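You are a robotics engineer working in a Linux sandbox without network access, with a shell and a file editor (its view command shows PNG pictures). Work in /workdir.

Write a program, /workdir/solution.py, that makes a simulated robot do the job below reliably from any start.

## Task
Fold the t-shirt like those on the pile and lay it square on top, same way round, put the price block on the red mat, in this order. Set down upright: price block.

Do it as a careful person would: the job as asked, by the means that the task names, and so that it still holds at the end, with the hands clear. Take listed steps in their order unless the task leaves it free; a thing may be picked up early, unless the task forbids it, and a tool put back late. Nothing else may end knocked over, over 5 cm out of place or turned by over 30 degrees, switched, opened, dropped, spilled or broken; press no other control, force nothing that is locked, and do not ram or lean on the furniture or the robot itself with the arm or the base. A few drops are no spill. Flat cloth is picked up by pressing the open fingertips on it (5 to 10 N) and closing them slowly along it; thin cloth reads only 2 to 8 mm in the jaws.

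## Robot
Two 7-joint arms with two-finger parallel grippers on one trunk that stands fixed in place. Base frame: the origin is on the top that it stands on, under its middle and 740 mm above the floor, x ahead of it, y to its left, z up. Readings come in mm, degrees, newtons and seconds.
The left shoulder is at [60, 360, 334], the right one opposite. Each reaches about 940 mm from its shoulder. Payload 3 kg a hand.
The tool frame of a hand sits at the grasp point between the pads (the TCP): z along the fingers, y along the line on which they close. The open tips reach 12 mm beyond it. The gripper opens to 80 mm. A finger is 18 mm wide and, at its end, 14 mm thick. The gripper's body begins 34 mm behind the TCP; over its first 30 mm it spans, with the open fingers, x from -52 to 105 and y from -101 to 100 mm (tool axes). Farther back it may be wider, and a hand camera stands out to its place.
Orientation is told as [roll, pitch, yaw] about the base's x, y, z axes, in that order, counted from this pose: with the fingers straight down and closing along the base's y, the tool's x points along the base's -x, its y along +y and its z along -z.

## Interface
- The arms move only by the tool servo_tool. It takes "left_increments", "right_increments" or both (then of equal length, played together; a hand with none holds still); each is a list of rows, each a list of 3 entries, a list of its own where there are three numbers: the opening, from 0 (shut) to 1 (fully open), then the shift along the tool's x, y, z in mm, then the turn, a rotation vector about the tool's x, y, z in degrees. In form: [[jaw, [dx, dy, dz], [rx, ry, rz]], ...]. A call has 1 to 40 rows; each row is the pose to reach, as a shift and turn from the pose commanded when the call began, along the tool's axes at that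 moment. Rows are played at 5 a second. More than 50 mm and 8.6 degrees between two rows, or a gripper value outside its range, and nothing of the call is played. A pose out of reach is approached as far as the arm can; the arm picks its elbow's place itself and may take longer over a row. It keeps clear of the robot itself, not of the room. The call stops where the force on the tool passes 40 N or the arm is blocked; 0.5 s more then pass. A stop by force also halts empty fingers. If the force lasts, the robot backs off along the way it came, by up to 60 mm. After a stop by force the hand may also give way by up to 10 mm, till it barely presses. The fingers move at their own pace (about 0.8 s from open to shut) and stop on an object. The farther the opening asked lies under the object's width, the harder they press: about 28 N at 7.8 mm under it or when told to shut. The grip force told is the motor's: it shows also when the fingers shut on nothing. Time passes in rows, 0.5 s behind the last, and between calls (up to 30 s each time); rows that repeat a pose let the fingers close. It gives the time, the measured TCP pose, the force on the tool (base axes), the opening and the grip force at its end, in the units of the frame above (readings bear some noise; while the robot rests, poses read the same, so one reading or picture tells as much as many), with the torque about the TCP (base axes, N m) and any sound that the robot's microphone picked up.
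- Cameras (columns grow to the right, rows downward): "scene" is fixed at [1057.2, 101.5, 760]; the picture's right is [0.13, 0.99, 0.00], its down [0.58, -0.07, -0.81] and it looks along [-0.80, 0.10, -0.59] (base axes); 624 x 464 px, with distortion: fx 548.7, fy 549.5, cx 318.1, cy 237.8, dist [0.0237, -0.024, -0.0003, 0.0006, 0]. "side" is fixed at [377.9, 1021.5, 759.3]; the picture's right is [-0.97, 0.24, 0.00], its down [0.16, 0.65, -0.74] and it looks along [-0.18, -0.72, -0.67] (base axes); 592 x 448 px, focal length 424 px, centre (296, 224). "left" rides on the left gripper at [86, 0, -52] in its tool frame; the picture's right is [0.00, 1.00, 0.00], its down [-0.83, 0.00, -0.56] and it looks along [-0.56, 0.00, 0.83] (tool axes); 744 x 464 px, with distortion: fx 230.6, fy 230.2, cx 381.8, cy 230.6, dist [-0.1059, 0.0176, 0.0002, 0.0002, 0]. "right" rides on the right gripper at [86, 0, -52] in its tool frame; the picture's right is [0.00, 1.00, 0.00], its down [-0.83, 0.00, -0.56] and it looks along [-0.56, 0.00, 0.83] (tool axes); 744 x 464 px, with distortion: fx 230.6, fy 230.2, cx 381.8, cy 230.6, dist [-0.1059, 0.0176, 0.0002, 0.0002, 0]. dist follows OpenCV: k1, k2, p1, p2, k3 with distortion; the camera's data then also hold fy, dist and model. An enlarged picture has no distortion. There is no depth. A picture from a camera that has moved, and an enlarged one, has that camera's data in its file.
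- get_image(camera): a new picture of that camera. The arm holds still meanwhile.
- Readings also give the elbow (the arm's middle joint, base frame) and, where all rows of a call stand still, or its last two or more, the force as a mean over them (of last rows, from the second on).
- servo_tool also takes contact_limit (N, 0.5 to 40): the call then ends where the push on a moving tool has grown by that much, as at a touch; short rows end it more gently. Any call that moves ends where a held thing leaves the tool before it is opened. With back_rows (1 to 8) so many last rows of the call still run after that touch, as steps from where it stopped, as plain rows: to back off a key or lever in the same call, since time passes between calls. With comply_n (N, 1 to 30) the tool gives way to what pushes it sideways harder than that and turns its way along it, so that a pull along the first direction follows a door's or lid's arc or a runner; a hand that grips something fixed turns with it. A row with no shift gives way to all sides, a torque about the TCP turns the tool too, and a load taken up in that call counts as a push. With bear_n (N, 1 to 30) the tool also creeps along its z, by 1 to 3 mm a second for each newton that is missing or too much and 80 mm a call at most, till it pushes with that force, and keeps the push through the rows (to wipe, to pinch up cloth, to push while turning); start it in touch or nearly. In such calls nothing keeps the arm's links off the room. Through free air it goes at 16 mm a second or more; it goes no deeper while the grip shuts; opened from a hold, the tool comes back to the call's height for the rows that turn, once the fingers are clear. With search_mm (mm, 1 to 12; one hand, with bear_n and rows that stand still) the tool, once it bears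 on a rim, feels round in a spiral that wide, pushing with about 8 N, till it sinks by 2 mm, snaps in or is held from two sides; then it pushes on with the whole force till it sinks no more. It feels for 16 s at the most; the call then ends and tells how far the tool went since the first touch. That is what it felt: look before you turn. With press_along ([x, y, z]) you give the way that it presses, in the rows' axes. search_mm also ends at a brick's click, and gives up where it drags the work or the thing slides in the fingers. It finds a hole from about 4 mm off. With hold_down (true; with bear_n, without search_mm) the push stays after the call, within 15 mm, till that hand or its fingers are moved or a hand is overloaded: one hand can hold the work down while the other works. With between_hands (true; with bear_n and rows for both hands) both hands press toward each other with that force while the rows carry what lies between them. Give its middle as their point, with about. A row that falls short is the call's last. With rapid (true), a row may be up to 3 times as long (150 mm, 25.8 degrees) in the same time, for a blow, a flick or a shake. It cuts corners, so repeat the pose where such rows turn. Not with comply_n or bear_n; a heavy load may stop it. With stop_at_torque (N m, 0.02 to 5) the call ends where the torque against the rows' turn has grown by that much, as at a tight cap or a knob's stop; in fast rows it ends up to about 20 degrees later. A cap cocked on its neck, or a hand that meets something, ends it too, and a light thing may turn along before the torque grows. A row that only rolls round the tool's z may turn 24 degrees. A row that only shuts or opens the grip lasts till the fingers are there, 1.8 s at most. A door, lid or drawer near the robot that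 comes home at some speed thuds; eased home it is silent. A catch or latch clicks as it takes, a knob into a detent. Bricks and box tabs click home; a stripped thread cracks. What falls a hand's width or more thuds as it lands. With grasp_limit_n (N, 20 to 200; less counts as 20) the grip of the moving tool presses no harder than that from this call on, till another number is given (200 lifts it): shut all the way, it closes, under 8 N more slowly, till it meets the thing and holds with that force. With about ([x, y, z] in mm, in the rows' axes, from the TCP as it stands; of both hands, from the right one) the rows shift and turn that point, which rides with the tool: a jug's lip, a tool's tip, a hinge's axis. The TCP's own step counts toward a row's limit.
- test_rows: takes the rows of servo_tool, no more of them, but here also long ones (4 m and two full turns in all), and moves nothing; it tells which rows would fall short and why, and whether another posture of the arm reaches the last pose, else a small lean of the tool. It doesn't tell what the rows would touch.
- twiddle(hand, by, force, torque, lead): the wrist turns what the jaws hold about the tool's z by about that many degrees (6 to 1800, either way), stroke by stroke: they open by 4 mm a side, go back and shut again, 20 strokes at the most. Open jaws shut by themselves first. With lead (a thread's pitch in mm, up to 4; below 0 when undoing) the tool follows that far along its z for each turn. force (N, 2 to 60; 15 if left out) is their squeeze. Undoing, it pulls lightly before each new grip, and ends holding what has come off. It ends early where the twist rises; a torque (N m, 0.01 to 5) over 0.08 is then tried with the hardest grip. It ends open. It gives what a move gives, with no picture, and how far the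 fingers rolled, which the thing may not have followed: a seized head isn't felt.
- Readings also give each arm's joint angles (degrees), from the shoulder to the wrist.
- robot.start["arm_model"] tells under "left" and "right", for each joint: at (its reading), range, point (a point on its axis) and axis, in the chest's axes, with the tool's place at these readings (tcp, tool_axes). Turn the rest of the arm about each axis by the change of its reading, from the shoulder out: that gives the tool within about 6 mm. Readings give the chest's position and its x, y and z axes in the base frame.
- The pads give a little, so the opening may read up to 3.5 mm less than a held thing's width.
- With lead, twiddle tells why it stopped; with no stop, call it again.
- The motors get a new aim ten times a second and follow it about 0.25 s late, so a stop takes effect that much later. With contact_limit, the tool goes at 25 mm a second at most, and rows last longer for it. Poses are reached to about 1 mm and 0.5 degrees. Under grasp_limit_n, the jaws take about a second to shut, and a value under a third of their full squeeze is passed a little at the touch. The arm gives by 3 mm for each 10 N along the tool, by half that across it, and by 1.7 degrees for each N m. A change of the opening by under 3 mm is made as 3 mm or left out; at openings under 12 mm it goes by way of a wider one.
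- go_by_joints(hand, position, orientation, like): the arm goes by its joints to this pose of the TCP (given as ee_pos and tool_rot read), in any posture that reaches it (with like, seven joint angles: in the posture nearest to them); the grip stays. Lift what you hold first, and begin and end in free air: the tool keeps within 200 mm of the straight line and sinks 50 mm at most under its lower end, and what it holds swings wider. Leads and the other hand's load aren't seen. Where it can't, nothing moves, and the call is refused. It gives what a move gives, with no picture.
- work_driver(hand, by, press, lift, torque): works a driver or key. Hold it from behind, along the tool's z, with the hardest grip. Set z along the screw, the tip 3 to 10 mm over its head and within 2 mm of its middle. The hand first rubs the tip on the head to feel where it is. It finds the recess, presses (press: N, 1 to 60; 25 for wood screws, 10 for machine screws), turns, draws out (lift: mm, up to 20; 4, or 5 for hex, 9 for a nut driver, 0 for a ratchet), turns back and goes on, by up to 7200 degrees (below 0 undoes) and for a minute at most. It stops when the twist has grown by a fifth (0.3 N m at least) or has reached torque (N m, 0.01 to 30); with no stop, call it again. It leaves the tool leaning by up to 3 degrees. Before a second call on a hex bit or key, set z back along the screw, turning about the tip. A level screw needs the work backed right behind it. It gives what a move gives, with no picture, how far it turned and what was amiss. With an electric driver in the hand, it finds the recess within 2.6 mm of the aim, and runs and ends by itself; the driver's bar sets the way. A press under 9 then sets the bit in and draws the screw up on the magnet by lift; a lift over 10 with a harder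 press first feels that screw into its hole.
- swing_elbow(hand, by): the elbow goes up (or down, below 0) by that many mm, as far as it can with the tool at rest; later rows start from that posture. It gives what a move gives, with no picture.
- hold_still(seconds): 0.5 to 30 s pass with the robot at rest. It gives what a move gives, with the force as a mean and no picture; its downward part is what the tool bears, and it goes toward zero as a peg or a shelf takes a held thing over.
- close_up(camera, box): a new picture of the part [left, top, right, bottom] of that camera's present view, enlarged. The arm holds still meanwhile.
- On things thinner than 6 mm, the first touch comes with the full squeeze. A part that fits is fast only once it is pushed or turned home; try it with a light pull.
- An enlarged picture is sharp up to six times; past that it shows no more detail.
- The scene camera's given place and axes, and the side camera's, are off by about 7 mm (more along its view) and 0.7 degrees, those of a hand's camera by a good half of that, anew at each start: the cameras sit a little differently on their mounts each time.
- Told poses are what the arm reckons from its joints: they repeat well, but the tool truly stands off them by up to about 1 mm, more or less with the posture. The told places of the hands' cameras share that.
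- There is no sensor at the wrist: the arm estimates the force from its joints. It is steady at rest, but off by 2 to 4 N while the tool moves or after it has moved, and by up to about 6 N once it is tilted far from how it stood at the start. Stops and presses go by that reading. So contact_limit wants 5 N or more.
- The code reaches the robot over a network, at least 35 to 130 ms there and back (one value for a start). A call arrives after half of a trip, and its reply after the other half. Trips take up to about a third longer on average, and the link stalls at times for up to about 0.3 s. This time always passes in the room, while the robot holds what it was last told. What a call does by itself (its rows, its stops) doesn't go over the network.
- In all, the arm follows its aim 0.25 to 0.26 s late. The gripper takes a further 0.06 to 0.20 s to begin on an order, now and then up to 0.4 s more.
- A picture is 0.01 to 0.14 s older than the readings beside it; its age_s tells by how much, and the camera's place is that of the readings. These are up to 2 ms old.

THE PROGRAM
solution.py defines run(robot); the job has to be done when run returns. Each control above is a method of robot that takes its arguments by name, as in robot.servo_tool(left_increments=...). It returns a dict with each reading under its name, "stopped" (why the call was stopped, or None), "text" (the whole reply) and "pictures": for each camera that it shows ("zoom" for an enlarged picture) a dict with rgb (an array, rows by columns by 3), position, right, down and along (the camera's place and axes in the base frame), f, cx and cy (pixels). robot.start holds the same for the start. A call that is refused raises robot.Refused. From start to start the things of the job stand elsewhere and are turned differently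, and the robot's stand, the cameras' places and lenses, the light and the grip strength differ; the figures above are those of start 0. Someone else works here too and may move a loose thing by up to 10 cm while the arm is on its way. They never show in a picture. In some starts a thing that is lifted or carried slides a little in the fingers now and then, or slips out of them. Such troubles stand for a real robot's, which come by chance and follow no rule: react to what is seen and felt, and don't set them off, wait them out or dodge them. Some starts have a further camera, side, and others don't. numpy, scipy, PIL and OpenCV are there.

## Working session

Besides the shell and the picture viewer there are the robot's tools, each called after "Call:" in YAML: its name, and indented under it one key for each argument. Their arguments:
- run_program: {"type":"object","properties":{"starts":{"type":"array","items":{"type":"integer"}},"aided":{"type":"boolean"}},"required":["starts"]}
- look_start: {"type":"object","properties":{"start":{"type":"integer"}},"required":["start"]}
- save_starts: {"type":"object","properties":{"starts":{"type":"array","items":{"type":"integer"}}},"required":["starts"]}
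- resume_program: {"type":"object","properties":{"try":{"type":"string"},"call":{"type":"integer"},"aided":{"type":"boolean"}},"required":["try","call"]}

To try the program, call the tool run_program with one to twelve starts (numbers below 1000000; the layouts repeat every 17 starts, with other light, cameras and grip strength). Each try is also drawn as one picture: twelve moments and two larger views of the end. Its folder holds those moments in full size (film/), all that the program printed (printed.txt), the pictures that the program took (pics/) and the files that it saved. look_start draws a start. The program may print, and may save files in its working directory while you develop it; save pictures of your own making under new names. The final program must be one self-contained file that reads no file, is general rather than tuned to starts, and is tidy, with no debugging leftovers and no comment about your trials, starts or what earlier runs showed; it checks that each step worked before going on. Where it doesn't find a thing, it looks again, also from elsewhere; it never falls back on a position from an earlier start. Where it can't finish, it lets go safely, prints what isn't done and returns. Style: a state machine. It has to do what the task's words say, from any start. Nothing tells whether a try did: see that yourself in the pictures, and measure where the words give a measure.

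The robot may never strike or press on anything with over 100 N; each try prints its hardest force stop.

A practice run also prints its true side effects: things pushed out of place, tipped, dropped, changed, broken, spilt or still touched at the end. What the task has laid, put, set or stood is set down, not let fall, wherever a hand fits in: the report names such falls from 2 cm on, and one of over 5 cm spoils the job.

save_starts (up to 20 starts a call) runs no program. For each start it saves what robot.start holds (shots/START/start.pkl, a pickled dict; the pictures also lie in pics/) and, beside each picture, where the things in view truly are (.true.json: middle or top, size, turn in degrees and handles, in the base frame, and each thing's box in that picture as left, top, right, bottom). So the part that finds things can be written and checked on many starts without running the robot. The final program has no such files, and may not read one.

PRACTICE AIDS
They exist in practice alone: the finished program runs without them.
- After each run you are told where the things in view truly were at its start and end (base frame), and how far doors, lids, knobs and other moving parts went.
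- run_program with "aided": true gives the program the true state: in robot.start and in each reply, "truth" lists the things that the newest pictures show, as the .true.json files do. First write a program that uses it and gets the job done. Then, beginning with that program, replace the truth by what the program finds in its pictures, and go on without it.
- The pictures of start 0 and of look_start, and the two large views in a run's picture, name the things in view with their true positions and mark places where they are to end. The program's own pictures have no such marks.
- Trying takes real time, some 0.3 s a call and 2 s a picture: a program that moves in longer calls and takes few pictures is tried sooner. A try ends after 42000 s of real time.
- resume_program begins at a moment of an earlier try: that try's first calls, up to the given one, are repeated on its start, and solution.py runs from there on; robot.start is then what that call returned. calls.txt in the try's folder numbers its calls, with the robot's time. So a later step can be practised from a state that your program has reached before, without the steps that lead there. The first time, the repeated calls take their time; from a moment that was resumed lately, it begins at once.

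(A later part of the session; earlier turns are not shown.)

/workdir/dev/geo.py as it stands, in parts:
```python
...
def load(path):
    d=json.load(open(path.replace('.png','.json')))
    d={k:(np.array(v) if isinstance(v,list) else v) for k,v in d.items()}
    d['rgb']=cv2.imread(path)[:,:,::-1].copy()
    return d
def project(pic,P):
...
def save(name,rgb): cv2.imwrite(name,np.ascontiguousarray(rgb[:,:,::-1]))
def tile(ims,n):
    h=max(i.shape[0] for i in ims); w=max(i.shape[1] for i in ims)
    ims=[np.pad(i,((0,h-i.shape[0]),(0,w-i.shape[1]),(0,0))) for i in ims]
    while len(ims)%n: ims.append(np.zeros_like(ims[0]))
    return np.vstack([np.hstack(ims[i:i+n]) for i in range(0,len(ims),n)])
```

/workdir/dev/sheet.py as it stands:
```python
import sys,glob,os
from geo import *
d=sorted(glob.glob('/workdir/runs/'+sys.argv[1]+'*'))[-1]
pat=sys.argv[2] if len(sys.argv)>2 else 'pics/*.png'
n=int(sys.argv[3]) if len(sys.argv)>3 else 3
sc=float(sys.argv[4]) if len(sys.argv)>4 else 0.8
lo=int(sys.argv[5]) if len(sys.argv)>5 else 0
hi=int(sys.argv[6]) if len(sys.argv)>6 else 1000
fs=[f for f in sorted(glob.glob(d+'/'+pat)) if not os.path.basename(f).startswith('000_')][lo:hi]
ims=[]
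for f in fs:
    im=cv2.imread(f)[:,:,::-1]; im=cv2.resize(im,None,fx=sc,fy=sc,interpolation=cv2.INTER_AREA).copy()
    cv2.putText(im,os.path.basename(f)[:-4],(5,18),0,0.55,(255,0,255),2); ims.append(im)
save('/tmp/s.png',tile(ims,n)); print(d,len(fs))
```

```bash
cd /workdir; d=$(ls -d runs/* | tail -1); cat $d/printed.txt | cut -c1-900; cd dev; python3 sheet.py 007; python3 sheet.py 006
```

```text
start [-14.9, -23.1, -1.1, 141.6, -0.5, 61.4, -15.6] [7.4, 13.7, 43.8, 100.6, -10.0, 69.7, 53.9]
right 1.2 [478.   5. 347.] [477.7, 5.0, 347.0] [0.2, 0.0, 0.0] [0.1, 0.6, 41.2, 115.7, -0.3, 63.7, 41.4] [125.9, -306.1, 648.9]
right 2.4 [478. -80. 332.] [478.3, -80.4, 332.3] [0.2, 0.0, 0.0] [-2.8, -9.2, 35.2, 127.2, 6.3, 60.4, 29.0] [77.9, -313.0, 656.9]
right 3.5 [ 479. -165.  316.] [479.3, -164.5, 316.2] [-0.3, 0.0, 0.1] [-4.8, -15.3, 28.7, 135.8, 8.3, 58.0, 18.4] [50.0, -318.7, 658.0]
right 4.8 [ 480. -250.  300.] [479.9, -251.2, 300.4] [-0.1, 0.0, -0.2] [-7.6, -18.7, 21.5, 142.3, 8.1, 55.4, 8.3] [35.1, -325.9, 657.9]

[-7.6, -18.7, 21.5, 142.3, 8.1, 55.4, 8.3]
[-7.6, -18.7, 21.5, 142.3, 8.1, 55.4, 8.3]
[-7.6, -18.7, 21.5, 142.3, 8.1, 55.4, 8.3]
right 13.2 [ 480. -250.  300.] [479.9, -250.7, 300.7] [-0.1, 0.0, -0.1] [-7.6, -18.7, 21.5, 142.3, 8.1, 55.4, 8.3] [35.1, -325.9, 657.9]
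right 14.0 [ 480. -250.  300.] [479.9, -249.3, 299.2] [-0.1, 0.0, -0.1] [-7.5, -18.6, 21.6, 142.4, 8.1, 55.3, 8.5] [36.0, -325.8, 658.1]

left 15.1 [466. 432. 329.] [465.8, 431.4, 329.2] [0.1, 0.0, 0.0] [-12.4, -23.5, 2.3, 143.4, 1.0, 60.0, -10.8] [12.0, 346.0, 656.9]
left 16.1 [470. 388. 319.] [470.1, 387.9, 319.5] [0.1, 0.0, 0.0] [-10.0, -23.1, 5.8, 144.6, 2.5, 58.4, -5.9] [14.0, 342.8, 656.9]
left 17.0 [475. 344. 310.] [475.2, 343.7, 309.8] [0.1, 0.0, 0.0] [-7.5, -21.8, 9.4, 144.7, 4.0, 56.9, -0.9] [20.9, 341.0, 658.1]
left 18.0 [480. 300. 300.] [479.9, 299.8, 299.4] [-0.3, 0.1, 0.1] [-5.1, -19.6, 12.8, 144.1, 5.5, 55.2, 3.9] [31.9, 339.1, 659.0]

left 19.1 [460. 225. 262.] [459.9, 225.6, 262.9] [-0.3, 0.0, 0.1] [-0.7, -17.2, 19.2, 147.4, 7.8, 49.1, 12.7] [41.0, 332.9, 658.9]
left 20.3 [440. 150. 225.] [440.1, 149.6, 224.3] [0.2, 0.0, 0.1] [2.9, -11.0, 26.5, 147.4, 6.9, 42.7, 24.0] [70.9, 323.0, 657.9]
left 21.5 [420.  75. 187.] [419.4, 74.6, 188.1] [-0.2, 0.0, -0.3] [5.9, -1.9, 32.7, 144.6, 2.0, 36.9, 36.7] [114.1, 310.2, 652.0]
left 22.6 [400.   0. 150.] [399.8, 0.1, 149.7] [0.0, 0.1, 0.3] [11.8, 10.5, 33.9, 138.2, -10.5, 33.6, 54.4] [173.0, 289.0, 631.9]

left 23.6 [337.   0. 150.] [337.6, 0.4, 149.7] [-0.2, 0.0, 0.3] [13.9, 3.9, 37.8, 146.4, -4.5, 30.5, 55.8] [131.9, 290.0, 645.1]
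left 24.6 [275.   0. 150.] [274.9, 0.3, 149.5] [0.0, -0.2, 0.0] [17.9, -2.4, 41.8, 152.8, 3.0, 28.9, 57.1] [89.0, 292.7, 652.0]
left 25.6 [212.   0. 150.] [213.1, 0.5, 150.5] [-0.1, 0.1, 0.0] [24.2, -8.4, 45.1, 157.6, 12.6, 28.8, 57.9] [47.2, 301.9, 654.9]
left 26.5 [150.   0. 150.] [149.8, -0.2, 150.4] [-0.1, 0.1, 0.1] [31.6, -12.9, 48.7, 160.8, 20.3, 29.4, 61.7] [13.0, 316.0, 654.1]

left 27.5 [150.  50. 150.] [149.9, 49.7, 150.0] [0.2, 0.2, 0.0] [37.0, -21.9, 44.8, 168.3, 30.5, 31.5, 52.9] [-25.9, 352.3, 648.7]
left 28.6 [150. 100. 150.] [150.3, 100.1, 149.7] [-0.1, 0.0, -0.1] [25.3, -44.1, 63.7, 173.8, 58.5, 47.0, 32.7] [-147.1, 376.1, 586.0]

left 29.6 [213. 113. 150.] [212.6, 112.8, 150.1] [0.0, 0.2, -0.3] [12.7, -37.2, 60.7, 171.8, 52.4, 41.9, 23.1] [-111.0, 325.0, 610.0]
left 30.6 [275. 125. 150.] [275.7, 125.5, 150.4] [0.0, 0.0, 0.2] [-1.8, -29.8, 60.8, 167.6, 45.8, 37.3, 16.4] [-59.9, 284.0, 628.0]
left 31.6 [338. 138. 150.] [336.9, 137.2, 150.2] [0.0, 0.0, 0.2] [-15.8, -21.0, 62.3, 162.3, 35.5, 33.0, 14.1] [5.9, 269.0, 642.9]
left 32.7 [400. 150. 150.] [400.0, 149.7, 150.9] [0.1, -0.2, -0.3] [-33.1, -11.8, 68.9, 155.6, 21.8, 30.4, 16.0] [72.1, 275.9, 648.8]

left 33.8 [400. 150. 151.] [400.0, 149.8, 150.0] [0.1, -0.2, -22.6] [-29.0, -9.8, 64.0, 155.9, 17.8, 29.5, -3.5] [80.1, 286.0, 652.1]
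left 35.2 [400. 150. 150.] [400.0, 149.7, 150.7] [0.1, -0.2, -45.3] [-24.5, -8.8, 59.1, 156.0, 15.4, 29.2, -24.5] [84.0, 292.8, 653.0]
left 36.4 [400. 150. 150.] [400.1, 149.8, 150.5] [0.1, -0.1, -67.6] [-20.7, -7.9, 54.9, 156.1, 13.3, 28.9, -45.3] [87.0, 297.9, 654.1]
left 37.5 [400. 150. 150.] [400.2, 149.9, 149.7] [-0.1, 0.0, -90.0] [-17.4, -7.0, 51.1, 156.0, 11.4, 29.0, -66.5] [91.0, 302.9, 654.1]

left 38.9 [400. 150. 150.] [400.1, 149.9, 149.7] [-0.1, 0.0, -67.5] [-22.4, -7.9, 56.6, 156.0, 13.8, 29.1, -45.6] [87.8, 297.0, 653.1]
left 40.3 [400. 150. 150.] [399.3, 150.3, 149.5] [-0.1, 0.0, -44.8] [-24.6, -8.6, 59.1, 156.0, 15.3, 29.3, -24.1] [85.0, 293.1, 653.0]
left 41.5 [400. 150. 150.] [400.4, 150.1, 150.8] [0.0, -0.1, -22.5] [-29.2, -10.0, 64.1, 155.7, 18.2, 29.8, -3.9] [79.9, 286.0, 651.2]
left 42.9 [400. 150. 150.] [400.2, 150.1, 149.5] [0.0, -0.1, 0.0] [-32.6, -10.8, 67.9, 155.7, 20.4, 29.9, 17.2] [77.1, 280.0, 650.1]

left 44.1 [400. 253. 162.] [400.6, 252.4, 163.2] [-0.3, -0.1, -0.2] [-28.0, -20.1, 51.5, 162.4, 29.4, 33.8, -3.5] [36.8, 275.1, 648.0]
left 45.4 [400. 355. 175.] [399.6, 355.4, 174.3] [0.3, -0.1, 0.2] [-32.9, -23.3, 39.4, 165.4, 25.1, 35.6, -16.4] [32.0, 280.2, 648.9]
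left 46.5 [400. 458. 187.] [400.3, 457.1, 188.4] [-0.1, 0.2, 0.0] [-43.2, -21.3, 30.7, 162.7, 17.9, 37.4, -28.7] [52.9, 296.1, 653.9]
left 48.5 [400. 560. 200.] [400.6, 558.9, 200.3] [0.3, 0.2, -0.1] [-51.8, -14.6, 22.8, 155.7, 8.5, 38.1, -36.4] [81.1, 336.0, 659.1]

left 50.4 [400. 457. 200.] [400.4, 457.6, 200.0] [0.3, 0.2, -0.1] [-43.0, -23.4, 30.3, 162.2, 17.7, 39.7, -28.7] [44.0, 289.1, 652.0]
left 51.6 [400. 354. 200.] [400.2, 354.8, 200.8] [0.1, -0.3, 0.1] [-32.9, -29.0, 38.7, 164.2, 26.7, 42.0, -18.1] [7.2, 264.0, 642.0]
left 52.7 [400. 252. 200.] [400.4, 251.6, 200.3] [0.2, 0.2, 0.2] [-26.2, -28.4, 48.7, 160.6, 31.0, 43.6, -4.6] [-4.0, 259.1, 637.7]
left 53.9 [400. 150. 200.] [398.7, 150.0, 200.4] [0.2, 0.2, -0.3] [-25.3, -23.7, 60.4, 153.4, 30.6, 43.3, 9.3] [10.0, 257.0, 640.2]

left 55.0 [374. 112. 300.] [373.4, 113.7, 300.4] [-0.1, -0.1, -0.3] [-15.9, -37.9, 50.7, 146.6, 32.2, 63.5, 12.2] [-68.9, 256.9, 616.1]
left 56.2 [349.  75. 400.] [349.9, 76.0, 400.4] [-0.1, -0.1, -0.2] [-13.3, -42.5, 45.8, 134.5, 29.6, 79.5, 17.8] [-93.1, 262.8, 606.1]
left 57.4 [325.  38. 500.] [325.9, 36.8, 500.6] [0.0, 0.2, -0.2] [-13.7, -40.5, 44.4, 117.7, 27.2, 93.4, 24.5] [-81.8, 266.0, 612.0]
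left 58.7 [300.   0. 600.] [300.0, 0.3, 599.7] [-0.1, 0.1, 0.3] [-17.0, -34.2, 47.1, 96.8, 25.6, 106.4, 32.8] [-47.9, 264.0, 627.1]

left 59.7 [300.   0. 525.] [300.5, 0.1, 524.0] [0.0, 8.6, 0.2] [-14.9, -33.3, 48.4, 107.5, 28.8, 102.8, 31.8] [-47.2, 268.1, 628.0]
left 60.6 [300.   0. 450.] [299.2, -0.3, 450.1] [0.1, 17.3, 0.1] [-15.7, -30.2, 52.1, 115.8, 32.1, 99.5, 30.2] [-33.0, 265.9, 633.0]
left 61.6 [300.   0. 375.] [300.7, 0.9, 375.5] [0.3, 25.4, 0.2] [-18.2, -23.5, 57.9, 122.2, 33.3, 94.1, 29.3] [-0.1, 267.0, 641.0]
left 62.5 [300.   0. 300.] [299.4, -1.4, 300.0] [-0.3, 33.8, -0.3] [-21.9, -9.2, 65.8, 126.7, 30.2, 85.4, 31.4] [72.1, 284.0, 651.1]

clock: 64.2
left_ee_pos: [300.4, -0.3, 299.7]
left_tool_rot: [-0.3, 34.0, 0.1]
left_contact_force: [-1.7, -0.1, 1.1]
left_ft_torque: [0.0, -0.39, -0.09]
left_finger_gap: 79.9
left_grip_force: 0.3
left [-45.3, -37.5, 79.5, 123.9, 48.7, 102.3, 14.8] [-8.9, 175.0, 593.9]
left 65.0 [325.  -0. 300.] [324.6, -0.5, 300.4] [-0.3, 34.1, 0.1] [-51.6, -35.5, 83.7, 120.4, 47.0, 102.0, 14.5] [15.0, 171.0, 595.8]
left 65.7 [350.  -0. 300.] [350.6, -0.8, 299.9] [-0.3, 34.0, -0.5] [-58.9, -35.7, 88.5, 116.3, 46.4, 102.8, 12.9] [36.1, 161.1, 591.9]
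left 66.5 [375.  -0. 300.] [375.0, 0.4, 299.6] [0.3, 34.0, 0.3] [-65.6, -35.9, 92.8, 112.5, 45.7, 103.6, 12.7] [56.9, 154.0, 588.1]
left 67.3 [400.   0. 300.] [400.2, 0.5, 299.9] [-0.2, 34.0, -0.1] [-72.4, -36.6, 96.9, 108.3, 45.7, 104.6, 11.5] [79.0, 148.0, 582.2]

clock: 70.6
left_ee_pos: [450.1, 300.5, 299.8]
left_tool_rot: [0.0, 0.0, 0.3]
left_contact_force: [0.4, 0.1, 0.6]
left_ft_torque: [0.17, -0.11, 0.0]
left_finger_gap: 79.9
left_grip_force: 0.0
left_joi [4.8, -24.7, 3.8, 149.1, 1.9, 55.6, 7.4] [2.2, 359.1, 656.0]
left 71.6 [438. 225. 300.] [437.1, 224.3, 300.3] [0.0, -0.1, -0.1] [9.2, -23.9, 10.3, 148.0, 5.0, 55.6, 15.7] [3.9, 354.0, 655.9]
left 72.6 [425. 150. 300.] [424.7, 150.3, 299.8] [0.2, 0.0, 0.1] [12.7, -20.5, 16.7, 144.6, 6.8, 55.5, 24.6] [19.0, 344.9, 658.0]
left 73.5 [413.  75. 300.] [412.6, 75.1, 300.3] [-0.2, 0.1, 0.2] [15.5, -15.2, 22.7, 139.0, 7.3, 55.2, 33.5] [43.1, 332.0, 659.1]
left 74.6 [400.   0. 300.] [400.3, -0.0, 299.6] [0.0, 0.1, -0.2] [17.7, -7.6, 28.3, 131.4, 4.5, 55.6, 43.1] [77.0, 314.3, 656.9]

{'stopped': None, 'text': 'every row is in reach', 'every row is in reach': '', 'pictures': {}}
{'stopped': None, 'text': 'every row is in reach', 'every row is in reach': '', 'pictures': {}}
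left 77.2 [450. 200. 350.] [449.4, 199.7, 350.1] [0.1, 0.1, 0.0] [9.8, -23.2, 11.5, 139.6, 5.0, 63.5, 18.2] [7.9, 352.0, 656.1]

right 79.0 [ 465. -199.  325.] [465.2, -200.0, 324.8] [0.0, 44.9, 0.1] [-5.8, 9.7, 22.8, 108.2, 9.3, 105.9, 17.1] [191.0, -341.1, 632.9]
right 81.0 [ 450. -150.  350.] [449.6, -149.4, 350.8] [-25.5, 89.8, -25.1] [-3.4, 36.6, 24.9, 86.7, 26.5, 141.7, 36.8] [310.0, -340.0, 543.0]

right 82.6 [ 450. -150.  350.] [450.5, -150.4, 349.2] [16.2, 79.7, 45.9] [1.5, 40.0, 36.5, 78.6, -4.3, 147.5, 15.9] [313.0, -304.1, 532.7]
right 84.1 [ 450. -150.  350.] [449.5, -150.0, 350.1] [0.1, 70.3, 60.1] [-1.0, 33.0, 51.4, 91.2, -33.2, 139.1, -6.1] [276.9, -299.0, 570.9]

right 85.8 [ 450. -150.  350.] [450.0, -149.8, 349.7] [-7.8, 51.9, 23.7] [-10.3, 21.8, 46.8, 96.1, -10.5, 121.4, 13.6] [238.0, -331.0, 605.8]
right 87.5 [ 450. -150.  350.] [450.1, -150.0, 350.4] [0.3, 33.8, 0.1] [-20.2, 1.2, 42.7, 113.1, 12.0, 97.4, 20.9] [141.9, -331.2, 649.0]

/workdir/runs/006_start0 5Traceback (most recent call last):
  File "/workdir/dev/sheet.py", line 3, in <module>
    d=sorted(glob.glob('/workdir/runs/'+sys.argv[1]+'*'))[-1]
      ~~~~~~~~~~~~~~~~~~~~~~~~~~~~~~~~~~~~~~~~~~~~~~~~~~~^^^^
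IndexError: list index out of range
```

View /tmp/s.png

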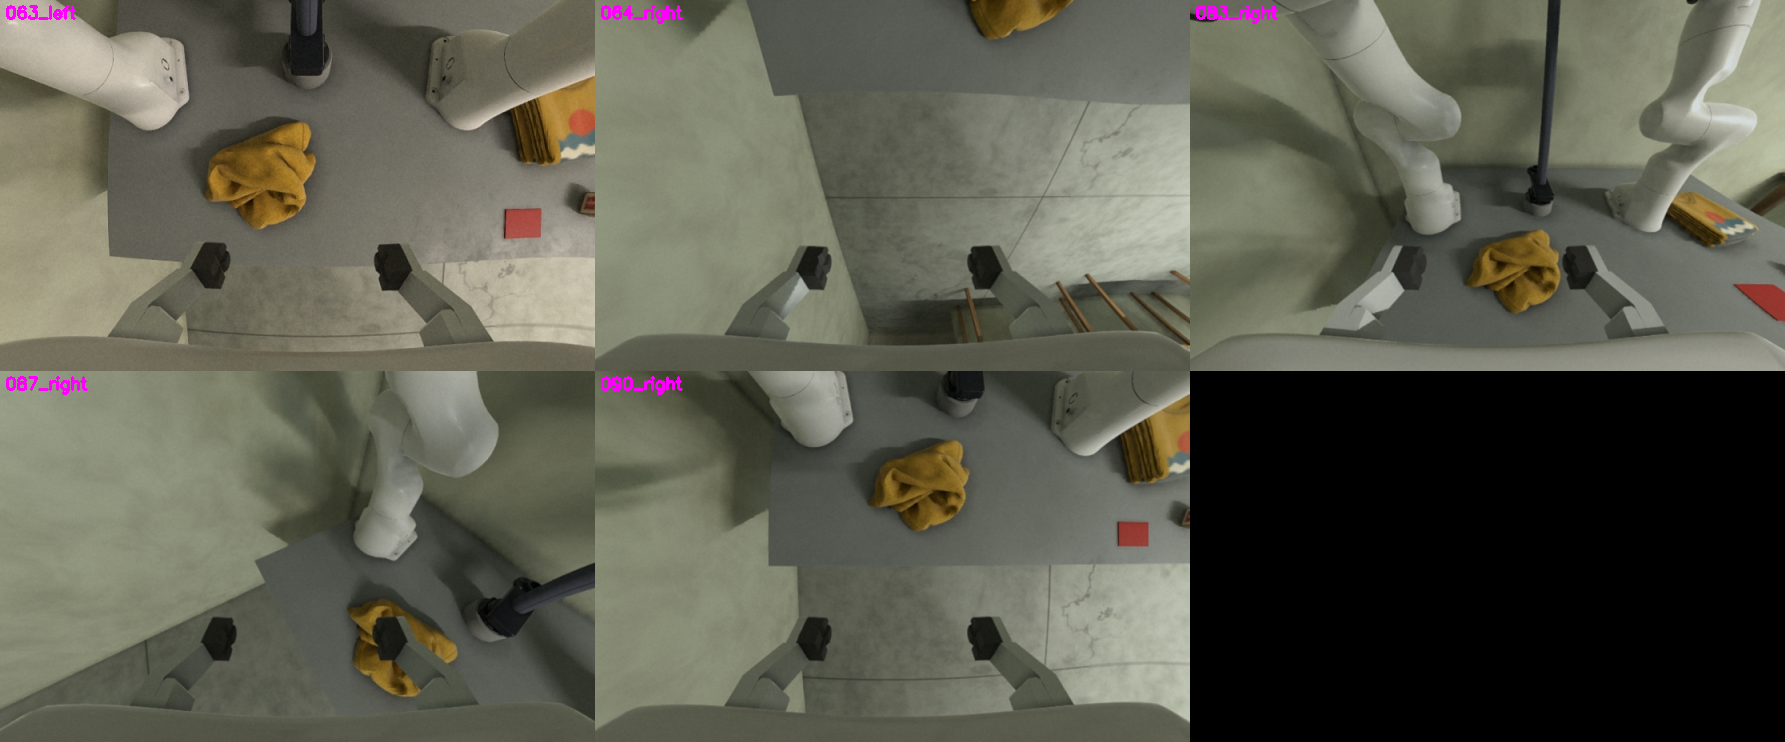

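```bash
cd /workdir/dev; cat > kin0.py <<'EOF'
import pickle, numpy as np
from scipy.spatial.transform import Rotation as Rot
from base import rpy
def loadlog(p):
    out=[]
    with open(p,'rb') as f:
        while True:
            try: out.append(pickle.load(f))
            except EOFError: return out
st=pickle.load(open('/workdir/shots/0/start.pkl','rb'))
def fk(h,q):
    m=st['arm_model'][h]; R=np.eye(3); t=np.array([0,0,334.]); pts=[];ax=[]
    for p,a,d in zip(m['point'],m['axis'],np.array(q)-m['at']):
        p=np.array(p);a=np.array(a)/np.linalg.norm(a)
        pts.append(R@p+t); ax.append(R@a)
        Ri=Rot.from_rotvec(a*np.radians(d)).as_matrix()
        t=t+R@(p-Ri@p); R=R@Ri
    return R@m['tcp']+t, R@np.array(m['tool_axes']).T, np.array(pts), np.array(ax)
def track(h,q,p1,R1,w,n=10):
    q=np.array(q,float); p0,R0,_,_=fk(h,q); rv=Rot.from_matrix(R1@R0.T).as_rotvec()
    for i in range(1,n+3):
        s=min(1,i/n); pt=p0+s*(p1-p0); Rt=Rot.from_rotvec(s*rv).as_matrix()@R0
        p,R,pts,ax=fk(h,q)
        J=np.vstack([np.cross(ax,p-pts).T/1000,ax.T]); e=np.r_[(pt-p)/1000,Rot.from_matrix(Rt@R.T).as_rotvec()]
        q+=np.degrees(w*(J.T@np.linalg.solve((J*w)@J.T+1e-7*np.eye(6),e)))
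    return q
if __name__=='__main__':
    L=loadlog('/workdir/runs/006_start0/log.pkl'); prev=st
    np.set_printoptions(precision=1,suppress=True,linewidth=200)
    for name,kw,r in L:
        if name=='test_rows': continue
        if name=='servo_tool':
            h=list(kw)[0].split('_')[0]
            q0=prev[h+'_joint angles']; q1=np.array(r[h+'_joint angles'])
            p,R,_,_=fk(h,q1)
            q=track(h,q0,p,R,np.ones(7))
            print(h[0],np.array(r[h+'_ee_pos']),(p-r[h+'_ee_pos']),'q',q1,'err',q1-q)
        prev=r
EOF
python3 kin0.py
```

```text
r [477.7   5.  347. ] [-0.5  0.4  0.4] q [  0.1   0.6  41.2 115.7  -0.3  63.7  41.4] err [ 0.5 -0.  -0.5 -0.   0.  -0.  -0. ]
r [478.3 -80.4 332.3] [ 0.1 -0.  -0.3] q [ -2.8  -9.2  35.2 127.2   6.3  60.4  29. ] err [ 0.5  0.1 -0.5  0.  -0.1 -0.   0.1]
r [ 479.3 -164.5  316.2] [0.  0.8 0.3] q [ -4.8 -15.3  28.7 135.8   8.3  58.   18.4] err [ 0.4  0.1 -0.3  0.  -0.1 -0.   0.1]
r [ 479.9 -251.2  300.4] [0.2 0.6 0.1] q [ -7.6 -18.7  21.5 142.3   8.1  55.4   8.3] err [ 0.4  0.1 -0.4  0.  -0.2 -0.   0.1]
r [ 479.9 -250.7  300.7] [ 0.2  0.1 -0.2] q [ -7.6 -18.7  21.5 142.3   8.1  55.4   8.3] err [-0.  0.  0. -0. -0. -0.  0.]
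r [ 479.9 -249.3  299.2] [-0.4 -0.  -0.1] q [ -7.5 -18.6  21.6 142.4   8.1  55.3   8.5] err [ 0.  0. -0.  0. -0. -0.  0.]
l [465.8 431.4 329.2] [ 0.  -0.   0.6] q [-12.4 -23.5   2.3 143.4   1.   60.  -10.8] err [ 0.1  0.  -0.1  0.  -0.1 -0.   0. ]
l [470.1 387.9 319.5] [-0.2  0.4 -0.5] q [-10.  -23.1   5.8 144.6   2.5  58.4  -5.9] err [ 0.1  0.  -0.1  0.  -0.  -0.   0. ]
l [475.2 343.7 309.8] [-0.2  0.1  0.1] q [ -7.5 -21.8   9.4 144.7   4.   56.9  -0.9] err [ 0.1  0.  -0.1  0.  -0.1 -0.   0. ]
l [479.9 299.8 299.4] [-0.1 -0.2  0.3] q [ -5.1 -19.6  12.8 144.1   5.5  55.2   3.9] err [ 0.1  0.  -0.1  0.  -0.1 -0.   0. ]
l [459.9 225.6 262.9] [ 0.1 -0.  -0.3] q [ -0.7 -17.2  19.2 147.4   7.8  49.1  12.7] err [ 0.2  0.  -0.2  0.  -0.1 -0.   0.1]
l [440.1 149.6 224.3] [ 0.4 -0.   0.3] q [  2.9 -11.   26.5 147.4   6.9  42.7  24. ] err [ 0.3  0.  -0.3  0.  -0.1 -0.   0.1]
l [419.4  74.6 188.1] [-0.1 -0.3  0.2] q [  5.9  -1.9  32.7 144.6   2.   36.9  36.7] err [ 0.1  0.  -0.2  0.  -0.  -0.   0. ]
l [399.8   0.1 149.7] [ 0.6  0.6 -0. ] q [ 11.8  10.5  33.9 138.2 -10.5  33.6  54.4] err [ 0.3 -0.  -0.3  0.   0.1 -0.  -0.1]
l [337.6   0.4 149.7] [-0.2  0.6 -0.3] q [ 13.9   3.9  37.8 146.4  -4.5  30.5  55.8] err [ 0.2 -0.  -0.2  0.   0.  -0.  -0. ]
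l [274.9   0.3 149.5] [ 0.2 -0.1  0.2] q [ 17.9  -2.4  41.8 152.8   3.   28.9  57.1] err [ 0.2  0.  -0.2  0.  -0.  -0.   0. ]
l [213.1   0.5 150.5] [ 0.3 -0.5  0.7] q [ 24.2  -8.4  45.1 157.6  12.6  28.8  57.9] err [ 0.  0. -0.  0. -0. -0.  0.]
l [149.8  -0.2 150.4] [-0.6  0.5 -0.3] q [ 31.6 -12.9  48.7 160.8  20.3  29.4  61.7] err [ 0.  0. -0.  0. -0. -0.  0.]
l [149.9  49.7 150. ] [ 0.  -0.2  0.3] q [ 37.  -21.9  44.8 168.3  30.5  31.5  52.9] err [-1.4 -0.4  1.7 -0.1  1.3  0.4 -0.9]
l [150.3 100.1 149.7] [-0.1 -0.1  0.1] q [ 25.3 -44.1  63.7 173.8  58.5  47.   32.7] err [-18.3 -12.7  24.2  -2.7  22.2  12.9 -14.7]
l [212.6 112.8 150.1] [-0.3  0.5 -0.2] q [ 12.7 -37.2  60.7 171.8  52.4  41.9  23.1] err [ 0.5  0.5 -0.7  0.1 -0.7 -0.5  0.5]
l [275.7 125.5 150.4] [-0.1 -0.4  0.3] q [ -1.8 -29.8  60.8 167.6  45.8  37.3  16.4] err [-0.5 -0.4  0.6 -0.1  0.6  0.3 -0.4]
l [336.9 137.2 150.2] [ 0.   0.5 -0. ] q [-15.8 -21.   62.3 162.3  35.5  33.   14.1] err [ 0.5  0.3 -0.6  0.1 -0.5 -0.2  0.4]
l [400.  149.7 150.9] [-0.5 -0.6  0. ] q [-33.1 -11.8  68.9 155.6  21.8  30.4  16. ] err [-1.1 -0.5  1.2 -0.1  1.   0.2 -0.7]
l [400.  149.8 150. ] [-0.2  0.3 -0.1] q [-29.   -9.8  64.  155.9  17.8  29.5  -3.5] err [ 0.6  0.2 -0.7  0.  -0.5 -0.1  0.3]
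l [400.  149.7 150.7] [ 0.  -0.1  0.1] q [-24.5  -8.8  59.1 156.   15.4  29.2 -24.5] err [ 0.7  0.2 -0.7  0.  -0.4 -0.1  0.3]
l [400.1 149.8 150.5] [-0.1 -0.   0. ] q [-20.7  -7.9  54.9 156.1  13.3  28.9 -45.3] err [ 0.7  0.1 -0.7  0.  -0.3 -0.   0.2]
l [400.2 149.9 149.7] [-0.   0.6 -0.1] q [-17.4  -7.   51.1 156.   11.4  29.  -66.5] err [ 0.7  0.1 -0.7  0.  -0.3 -0.   0.2]
l [400.1 149.9 149.7] [-0.3  0.2 -0.2] q [-22.4  -7.9  56.6 156.   13.8  29.1 -45.6] err [-2.4 -0.4  2.6 -0.   1.1  0.1 -0.8]
l [399.3 150.3 149.5] [ 0.2 -0.2  0.4] q [-24.6  -8.6  59.1 156.   15.3  29.3 -24.1] err [ 0.8  0.2 -0.9  0.  -0.5 -0.1  0.3]
l [400.4 150.1 150.8] [0.6 0.  0.4] q [-29.2 -10.   64.1 155.7  18.2  29.8  -3.9] err [-1.2 -0.4  1.3 -0.   0.8  0.1 -0.6]
l [400.2 150.1 149.5] [ 0.   0.3 -0.1] q [-32.6 -10.8  67.9 155.7  20.4  29.9  17.2] err [ 0.7  0.3 -0.8  0.  -0.6 -0.1  0.4]
l [400.6 252.4 163.2] [ 0.   0.2 -0.3] q [-28.  -20.1  51.5 162.4  29.4  33.8  -3.5] err [-0.4 -0.2  0.5 -0.   0.4  0.1 -0.3]
l [399.6 355.4 174.3] [0.2 0.  0.2] q [-32.9 -23.3  39.4 165.4  25.1  35.6 -16.4] err [ 1.   0.3 -1.1  0.1 -0.8 -0.2  0.6]
l [400.3 457.1 188.4] [ 0.2 -0.3  0. ] q [-43.2 -21.3  30.7 162.7  17.9  37.4 -28.7] err [-0.5 -0.1  0.5 -0.   0.3  0.1 -0.2]
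l [400.6 558.9 200.3] [-0.1  0.1  0.1] q [-51.8 -14.6  22.8 155.7   8.5  38.1 -36.4] err [ 1.2  0.1 -1.3  0.  -0.6 -0.1  0.4]
l [400.4 457.6 200. ] [0.5 0.1 0.2] q [-43.  -23.4  30.3 162.2  17.7  39.7 -28.7] err [-0.9 -0.2  1.  -0.   0.7  0.1 -0.5]
l [400.2 354.8 200.8] [0.4 0.4 0.5] q [-32.9 -29.   38.7 164.2  26.7  42.  -18.1] err [-0.6 -0.2  0.7 -0.   0.6  0.2 -0.4]
l [400.4 251.6 200.3] [0.3 0.  0.4] q [-26.2 -28.4  48.7 160.6  31.   43.6  -4.6] err [ 0.  0. -0.  0. -0. -0.  0.]
l [398.7 150.  200.4] [ 0.2 -0.3  0.3] q [-25.3 -23.7  60.4 153.4  30.6  43.3   9.3] err [ 0.1  0.1 -0.1  0.  -0.1 -0.   0.1]
l [373.4 113.7 300.4] [-0.1 -0.3  0.1] q [-15.9 -37.9  50.7 146.6  32.2  63.5  12.2] err [-0. -0.  0. -0.  0.  0. -0.]
l [349.9  76.  400.4] [-0.  -0.  -0.2] q [-13.3 -42.5  45.8 134.5  29.6  79.5  17.8] err [ 0.1  0.1 -0.1  0.  -0.1 -0.   0.1]
l [325.9  36.8 500.6] [ 0.3 -0.1  0.2] q [-13.7 -40.5  44.4 117.7  27.2  93.4  24.5] err [ 0.2  0.1 -0.1  0.  -0.1 -0.1  0.1]
l [300.    0.3 599.7] [ 0.9  0.4 -0. ] q [-17.  -34.2  47.1  96.8  25.6 106.4  32.8] err [-0.4 -0.2  0.1 -0.   0.2  0.1 -0.2]
l [300.5   0.1 524. ] [-0.  -0.1  0.2] q [-14.9 -33.3  48.4 107.5  28.8 102.8  31.8] err [ 0.8  0.5 -0.3  0.1 -0.4 -0.3  0.4]
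l [299.2  -0.3 450.1] [-0.1  0.2 -0.2] q [-15.7 -30.2  52.1 115.8  32.1  99.5  30.2] err [-0.7 -0.4  0.4 -0.   0.3  0.3 -0.3]
l [300.7   0.9 375.5] [ 0.  -0.2  0.2] q [-18.2 -23.5  57.9 122.2  33.3  94.1  29.3] err [-0.2 -0.1  0.2 -0.   0.1  0.1 -0.1]
l [299.4  -1.4 300. ] [ 0.2  0.2 -0.2] q [-21.9  -9.2  65.8 126.7  30.2  85.4  31.4] err [ 1.1  0.4 -1.   0.  -0.3 -0.2  0.3]
l [324.6  -0.5 300.4] [0.7 0.5 0.5] q [-51.6 -35.5  83.7 120.4  47.  102.   14.5] err [ 0.1  0.6  0.1  0.1 -0.3 -0.4  0.3]
l [350.6  -0.8 299.9] [ 0.2 -0.3  0.2] q [-58.9 -35.7  88.5 116.3  46.4 102.8  12.9] err [-0.1 -0.7 -0.2 -0.1  0.4  0.5 -0.4]
l [375.    0.4 299.6] [-0.2 -0.2 -0. ] q [-65.6 -35.9  92.8 112.5  45.7 103.6  12.7] err [-0.   0.4  0.2  0.  -0.2 -0.2  0.2]
l [400.2   0.5 299.9] [ 0.  -0.1  0.3] q [-72.4 -36.6  96.9 108.3  45.7 104.6  11.5] err [-0.   0.2  0.2  0.  -0.2 -0.2  0.1]
l [437.1 224.3 300.3] [ 0.1 -0.  -0.2] q [  9.2 -23.9  10.3 148.    5.   55.6  15.7] err [-0.1 -0.   0.1 -0.   0.   0.  -0. ]
l [424.7 150.3 299.8] [-0.1  0.3 -0.7] q [ 12.7 -20.5  16.7 144.6   6.8  55.5  24.6] err [-0. -0.  0. -0.  0.  0. -0.]
l [412.6  75.1 300.3] [-0.  -0.4  0.3] q [ 15.5 -15.2  22.7 139.    7.3  55.2  33.5] err [ 0.  0. -0.  0. -0. -0.  0.]
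l [400.3  -0.  299.6] [-0.4  0.2 -0.6] q [ 17.7  -7.6  28.3 131.4   4.5  55.6  43.1] err [ 0.1  0.  -0.1  0.  -0.  -0.   0. ]
l [449.4 199.7 350.1] [ 0.1  0.6 -0.4] q [  9.8 -23.2  11.5 139.6   5.   63.5  18.2] err [ 0.1  0.  -0.1  0.  -0.1 -0.   0. ]
r [ 465.2 -200.   324.8] [0.2 0.1 0.4] q [ -5.8   9.7  22.8 108.2   9.3 105.9  17.1] err [ 0.6 -0.  -0.7 -0.   0.1  0.  -0.1]
r [ 449.6 -149.4  350.8] [ 0.4 -0.4 -0.2] q [ -3.4  36.6  24.9  86.7  26.5 141.7  36.8] err [-1.5  0.4  1.9  0.1 -0.3 -0.4  0.9]Traceback (most recent call last):
  File "/workdir/dev/kin0.py", line 34, in <module>
    q0=prev[h+'_joint angles']; q1=np.array(r[h+'_joint angles'])
       ~~~~^^^^^^^^^^^^^^^^^^^
KeyError: 'right_joint angles'
```

```bash
cd /workdir/dev; python3 -c "
from geo import *
ims=[]
for f in ['006_start0/pics/063_left.png','006_start0/pics/083_right.png','005_start51/pics/010_right.png','003_start0/pics/017_right.png']:
    p=load('../runs/'+f); im=p['rgb'].copy()
    for z in range(0,1100,100):
        for a in np.linspace(0,6.28,30):
            r=42 if z==0 else 16
            u=project(p,[-60+r*np.cos(a),r*np.sin(a),z]); cv2.circle(im,tuple(u.astype(int)),0,(255,0,0),1)
    for s in (-1,1):
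      for a in np.linspace(0,6.28,40):
            u=project(p,[60+75*np.cos(a),s*360+75*np.sin(a),0]); cv2.circle(im,tuple(u.astype(int)),0,(255,0,0),1)
    for y in range(-600,800,10):
        for x in (-250,435):
            u=project(p,[x,y,0]); cv2.circle(im,tuple(u.astype(int)),0,(0,255,255),1)
    ims.append(im)
save('/tmp/s.png',tile(ims,2))
"
```

```text
(no output)
```

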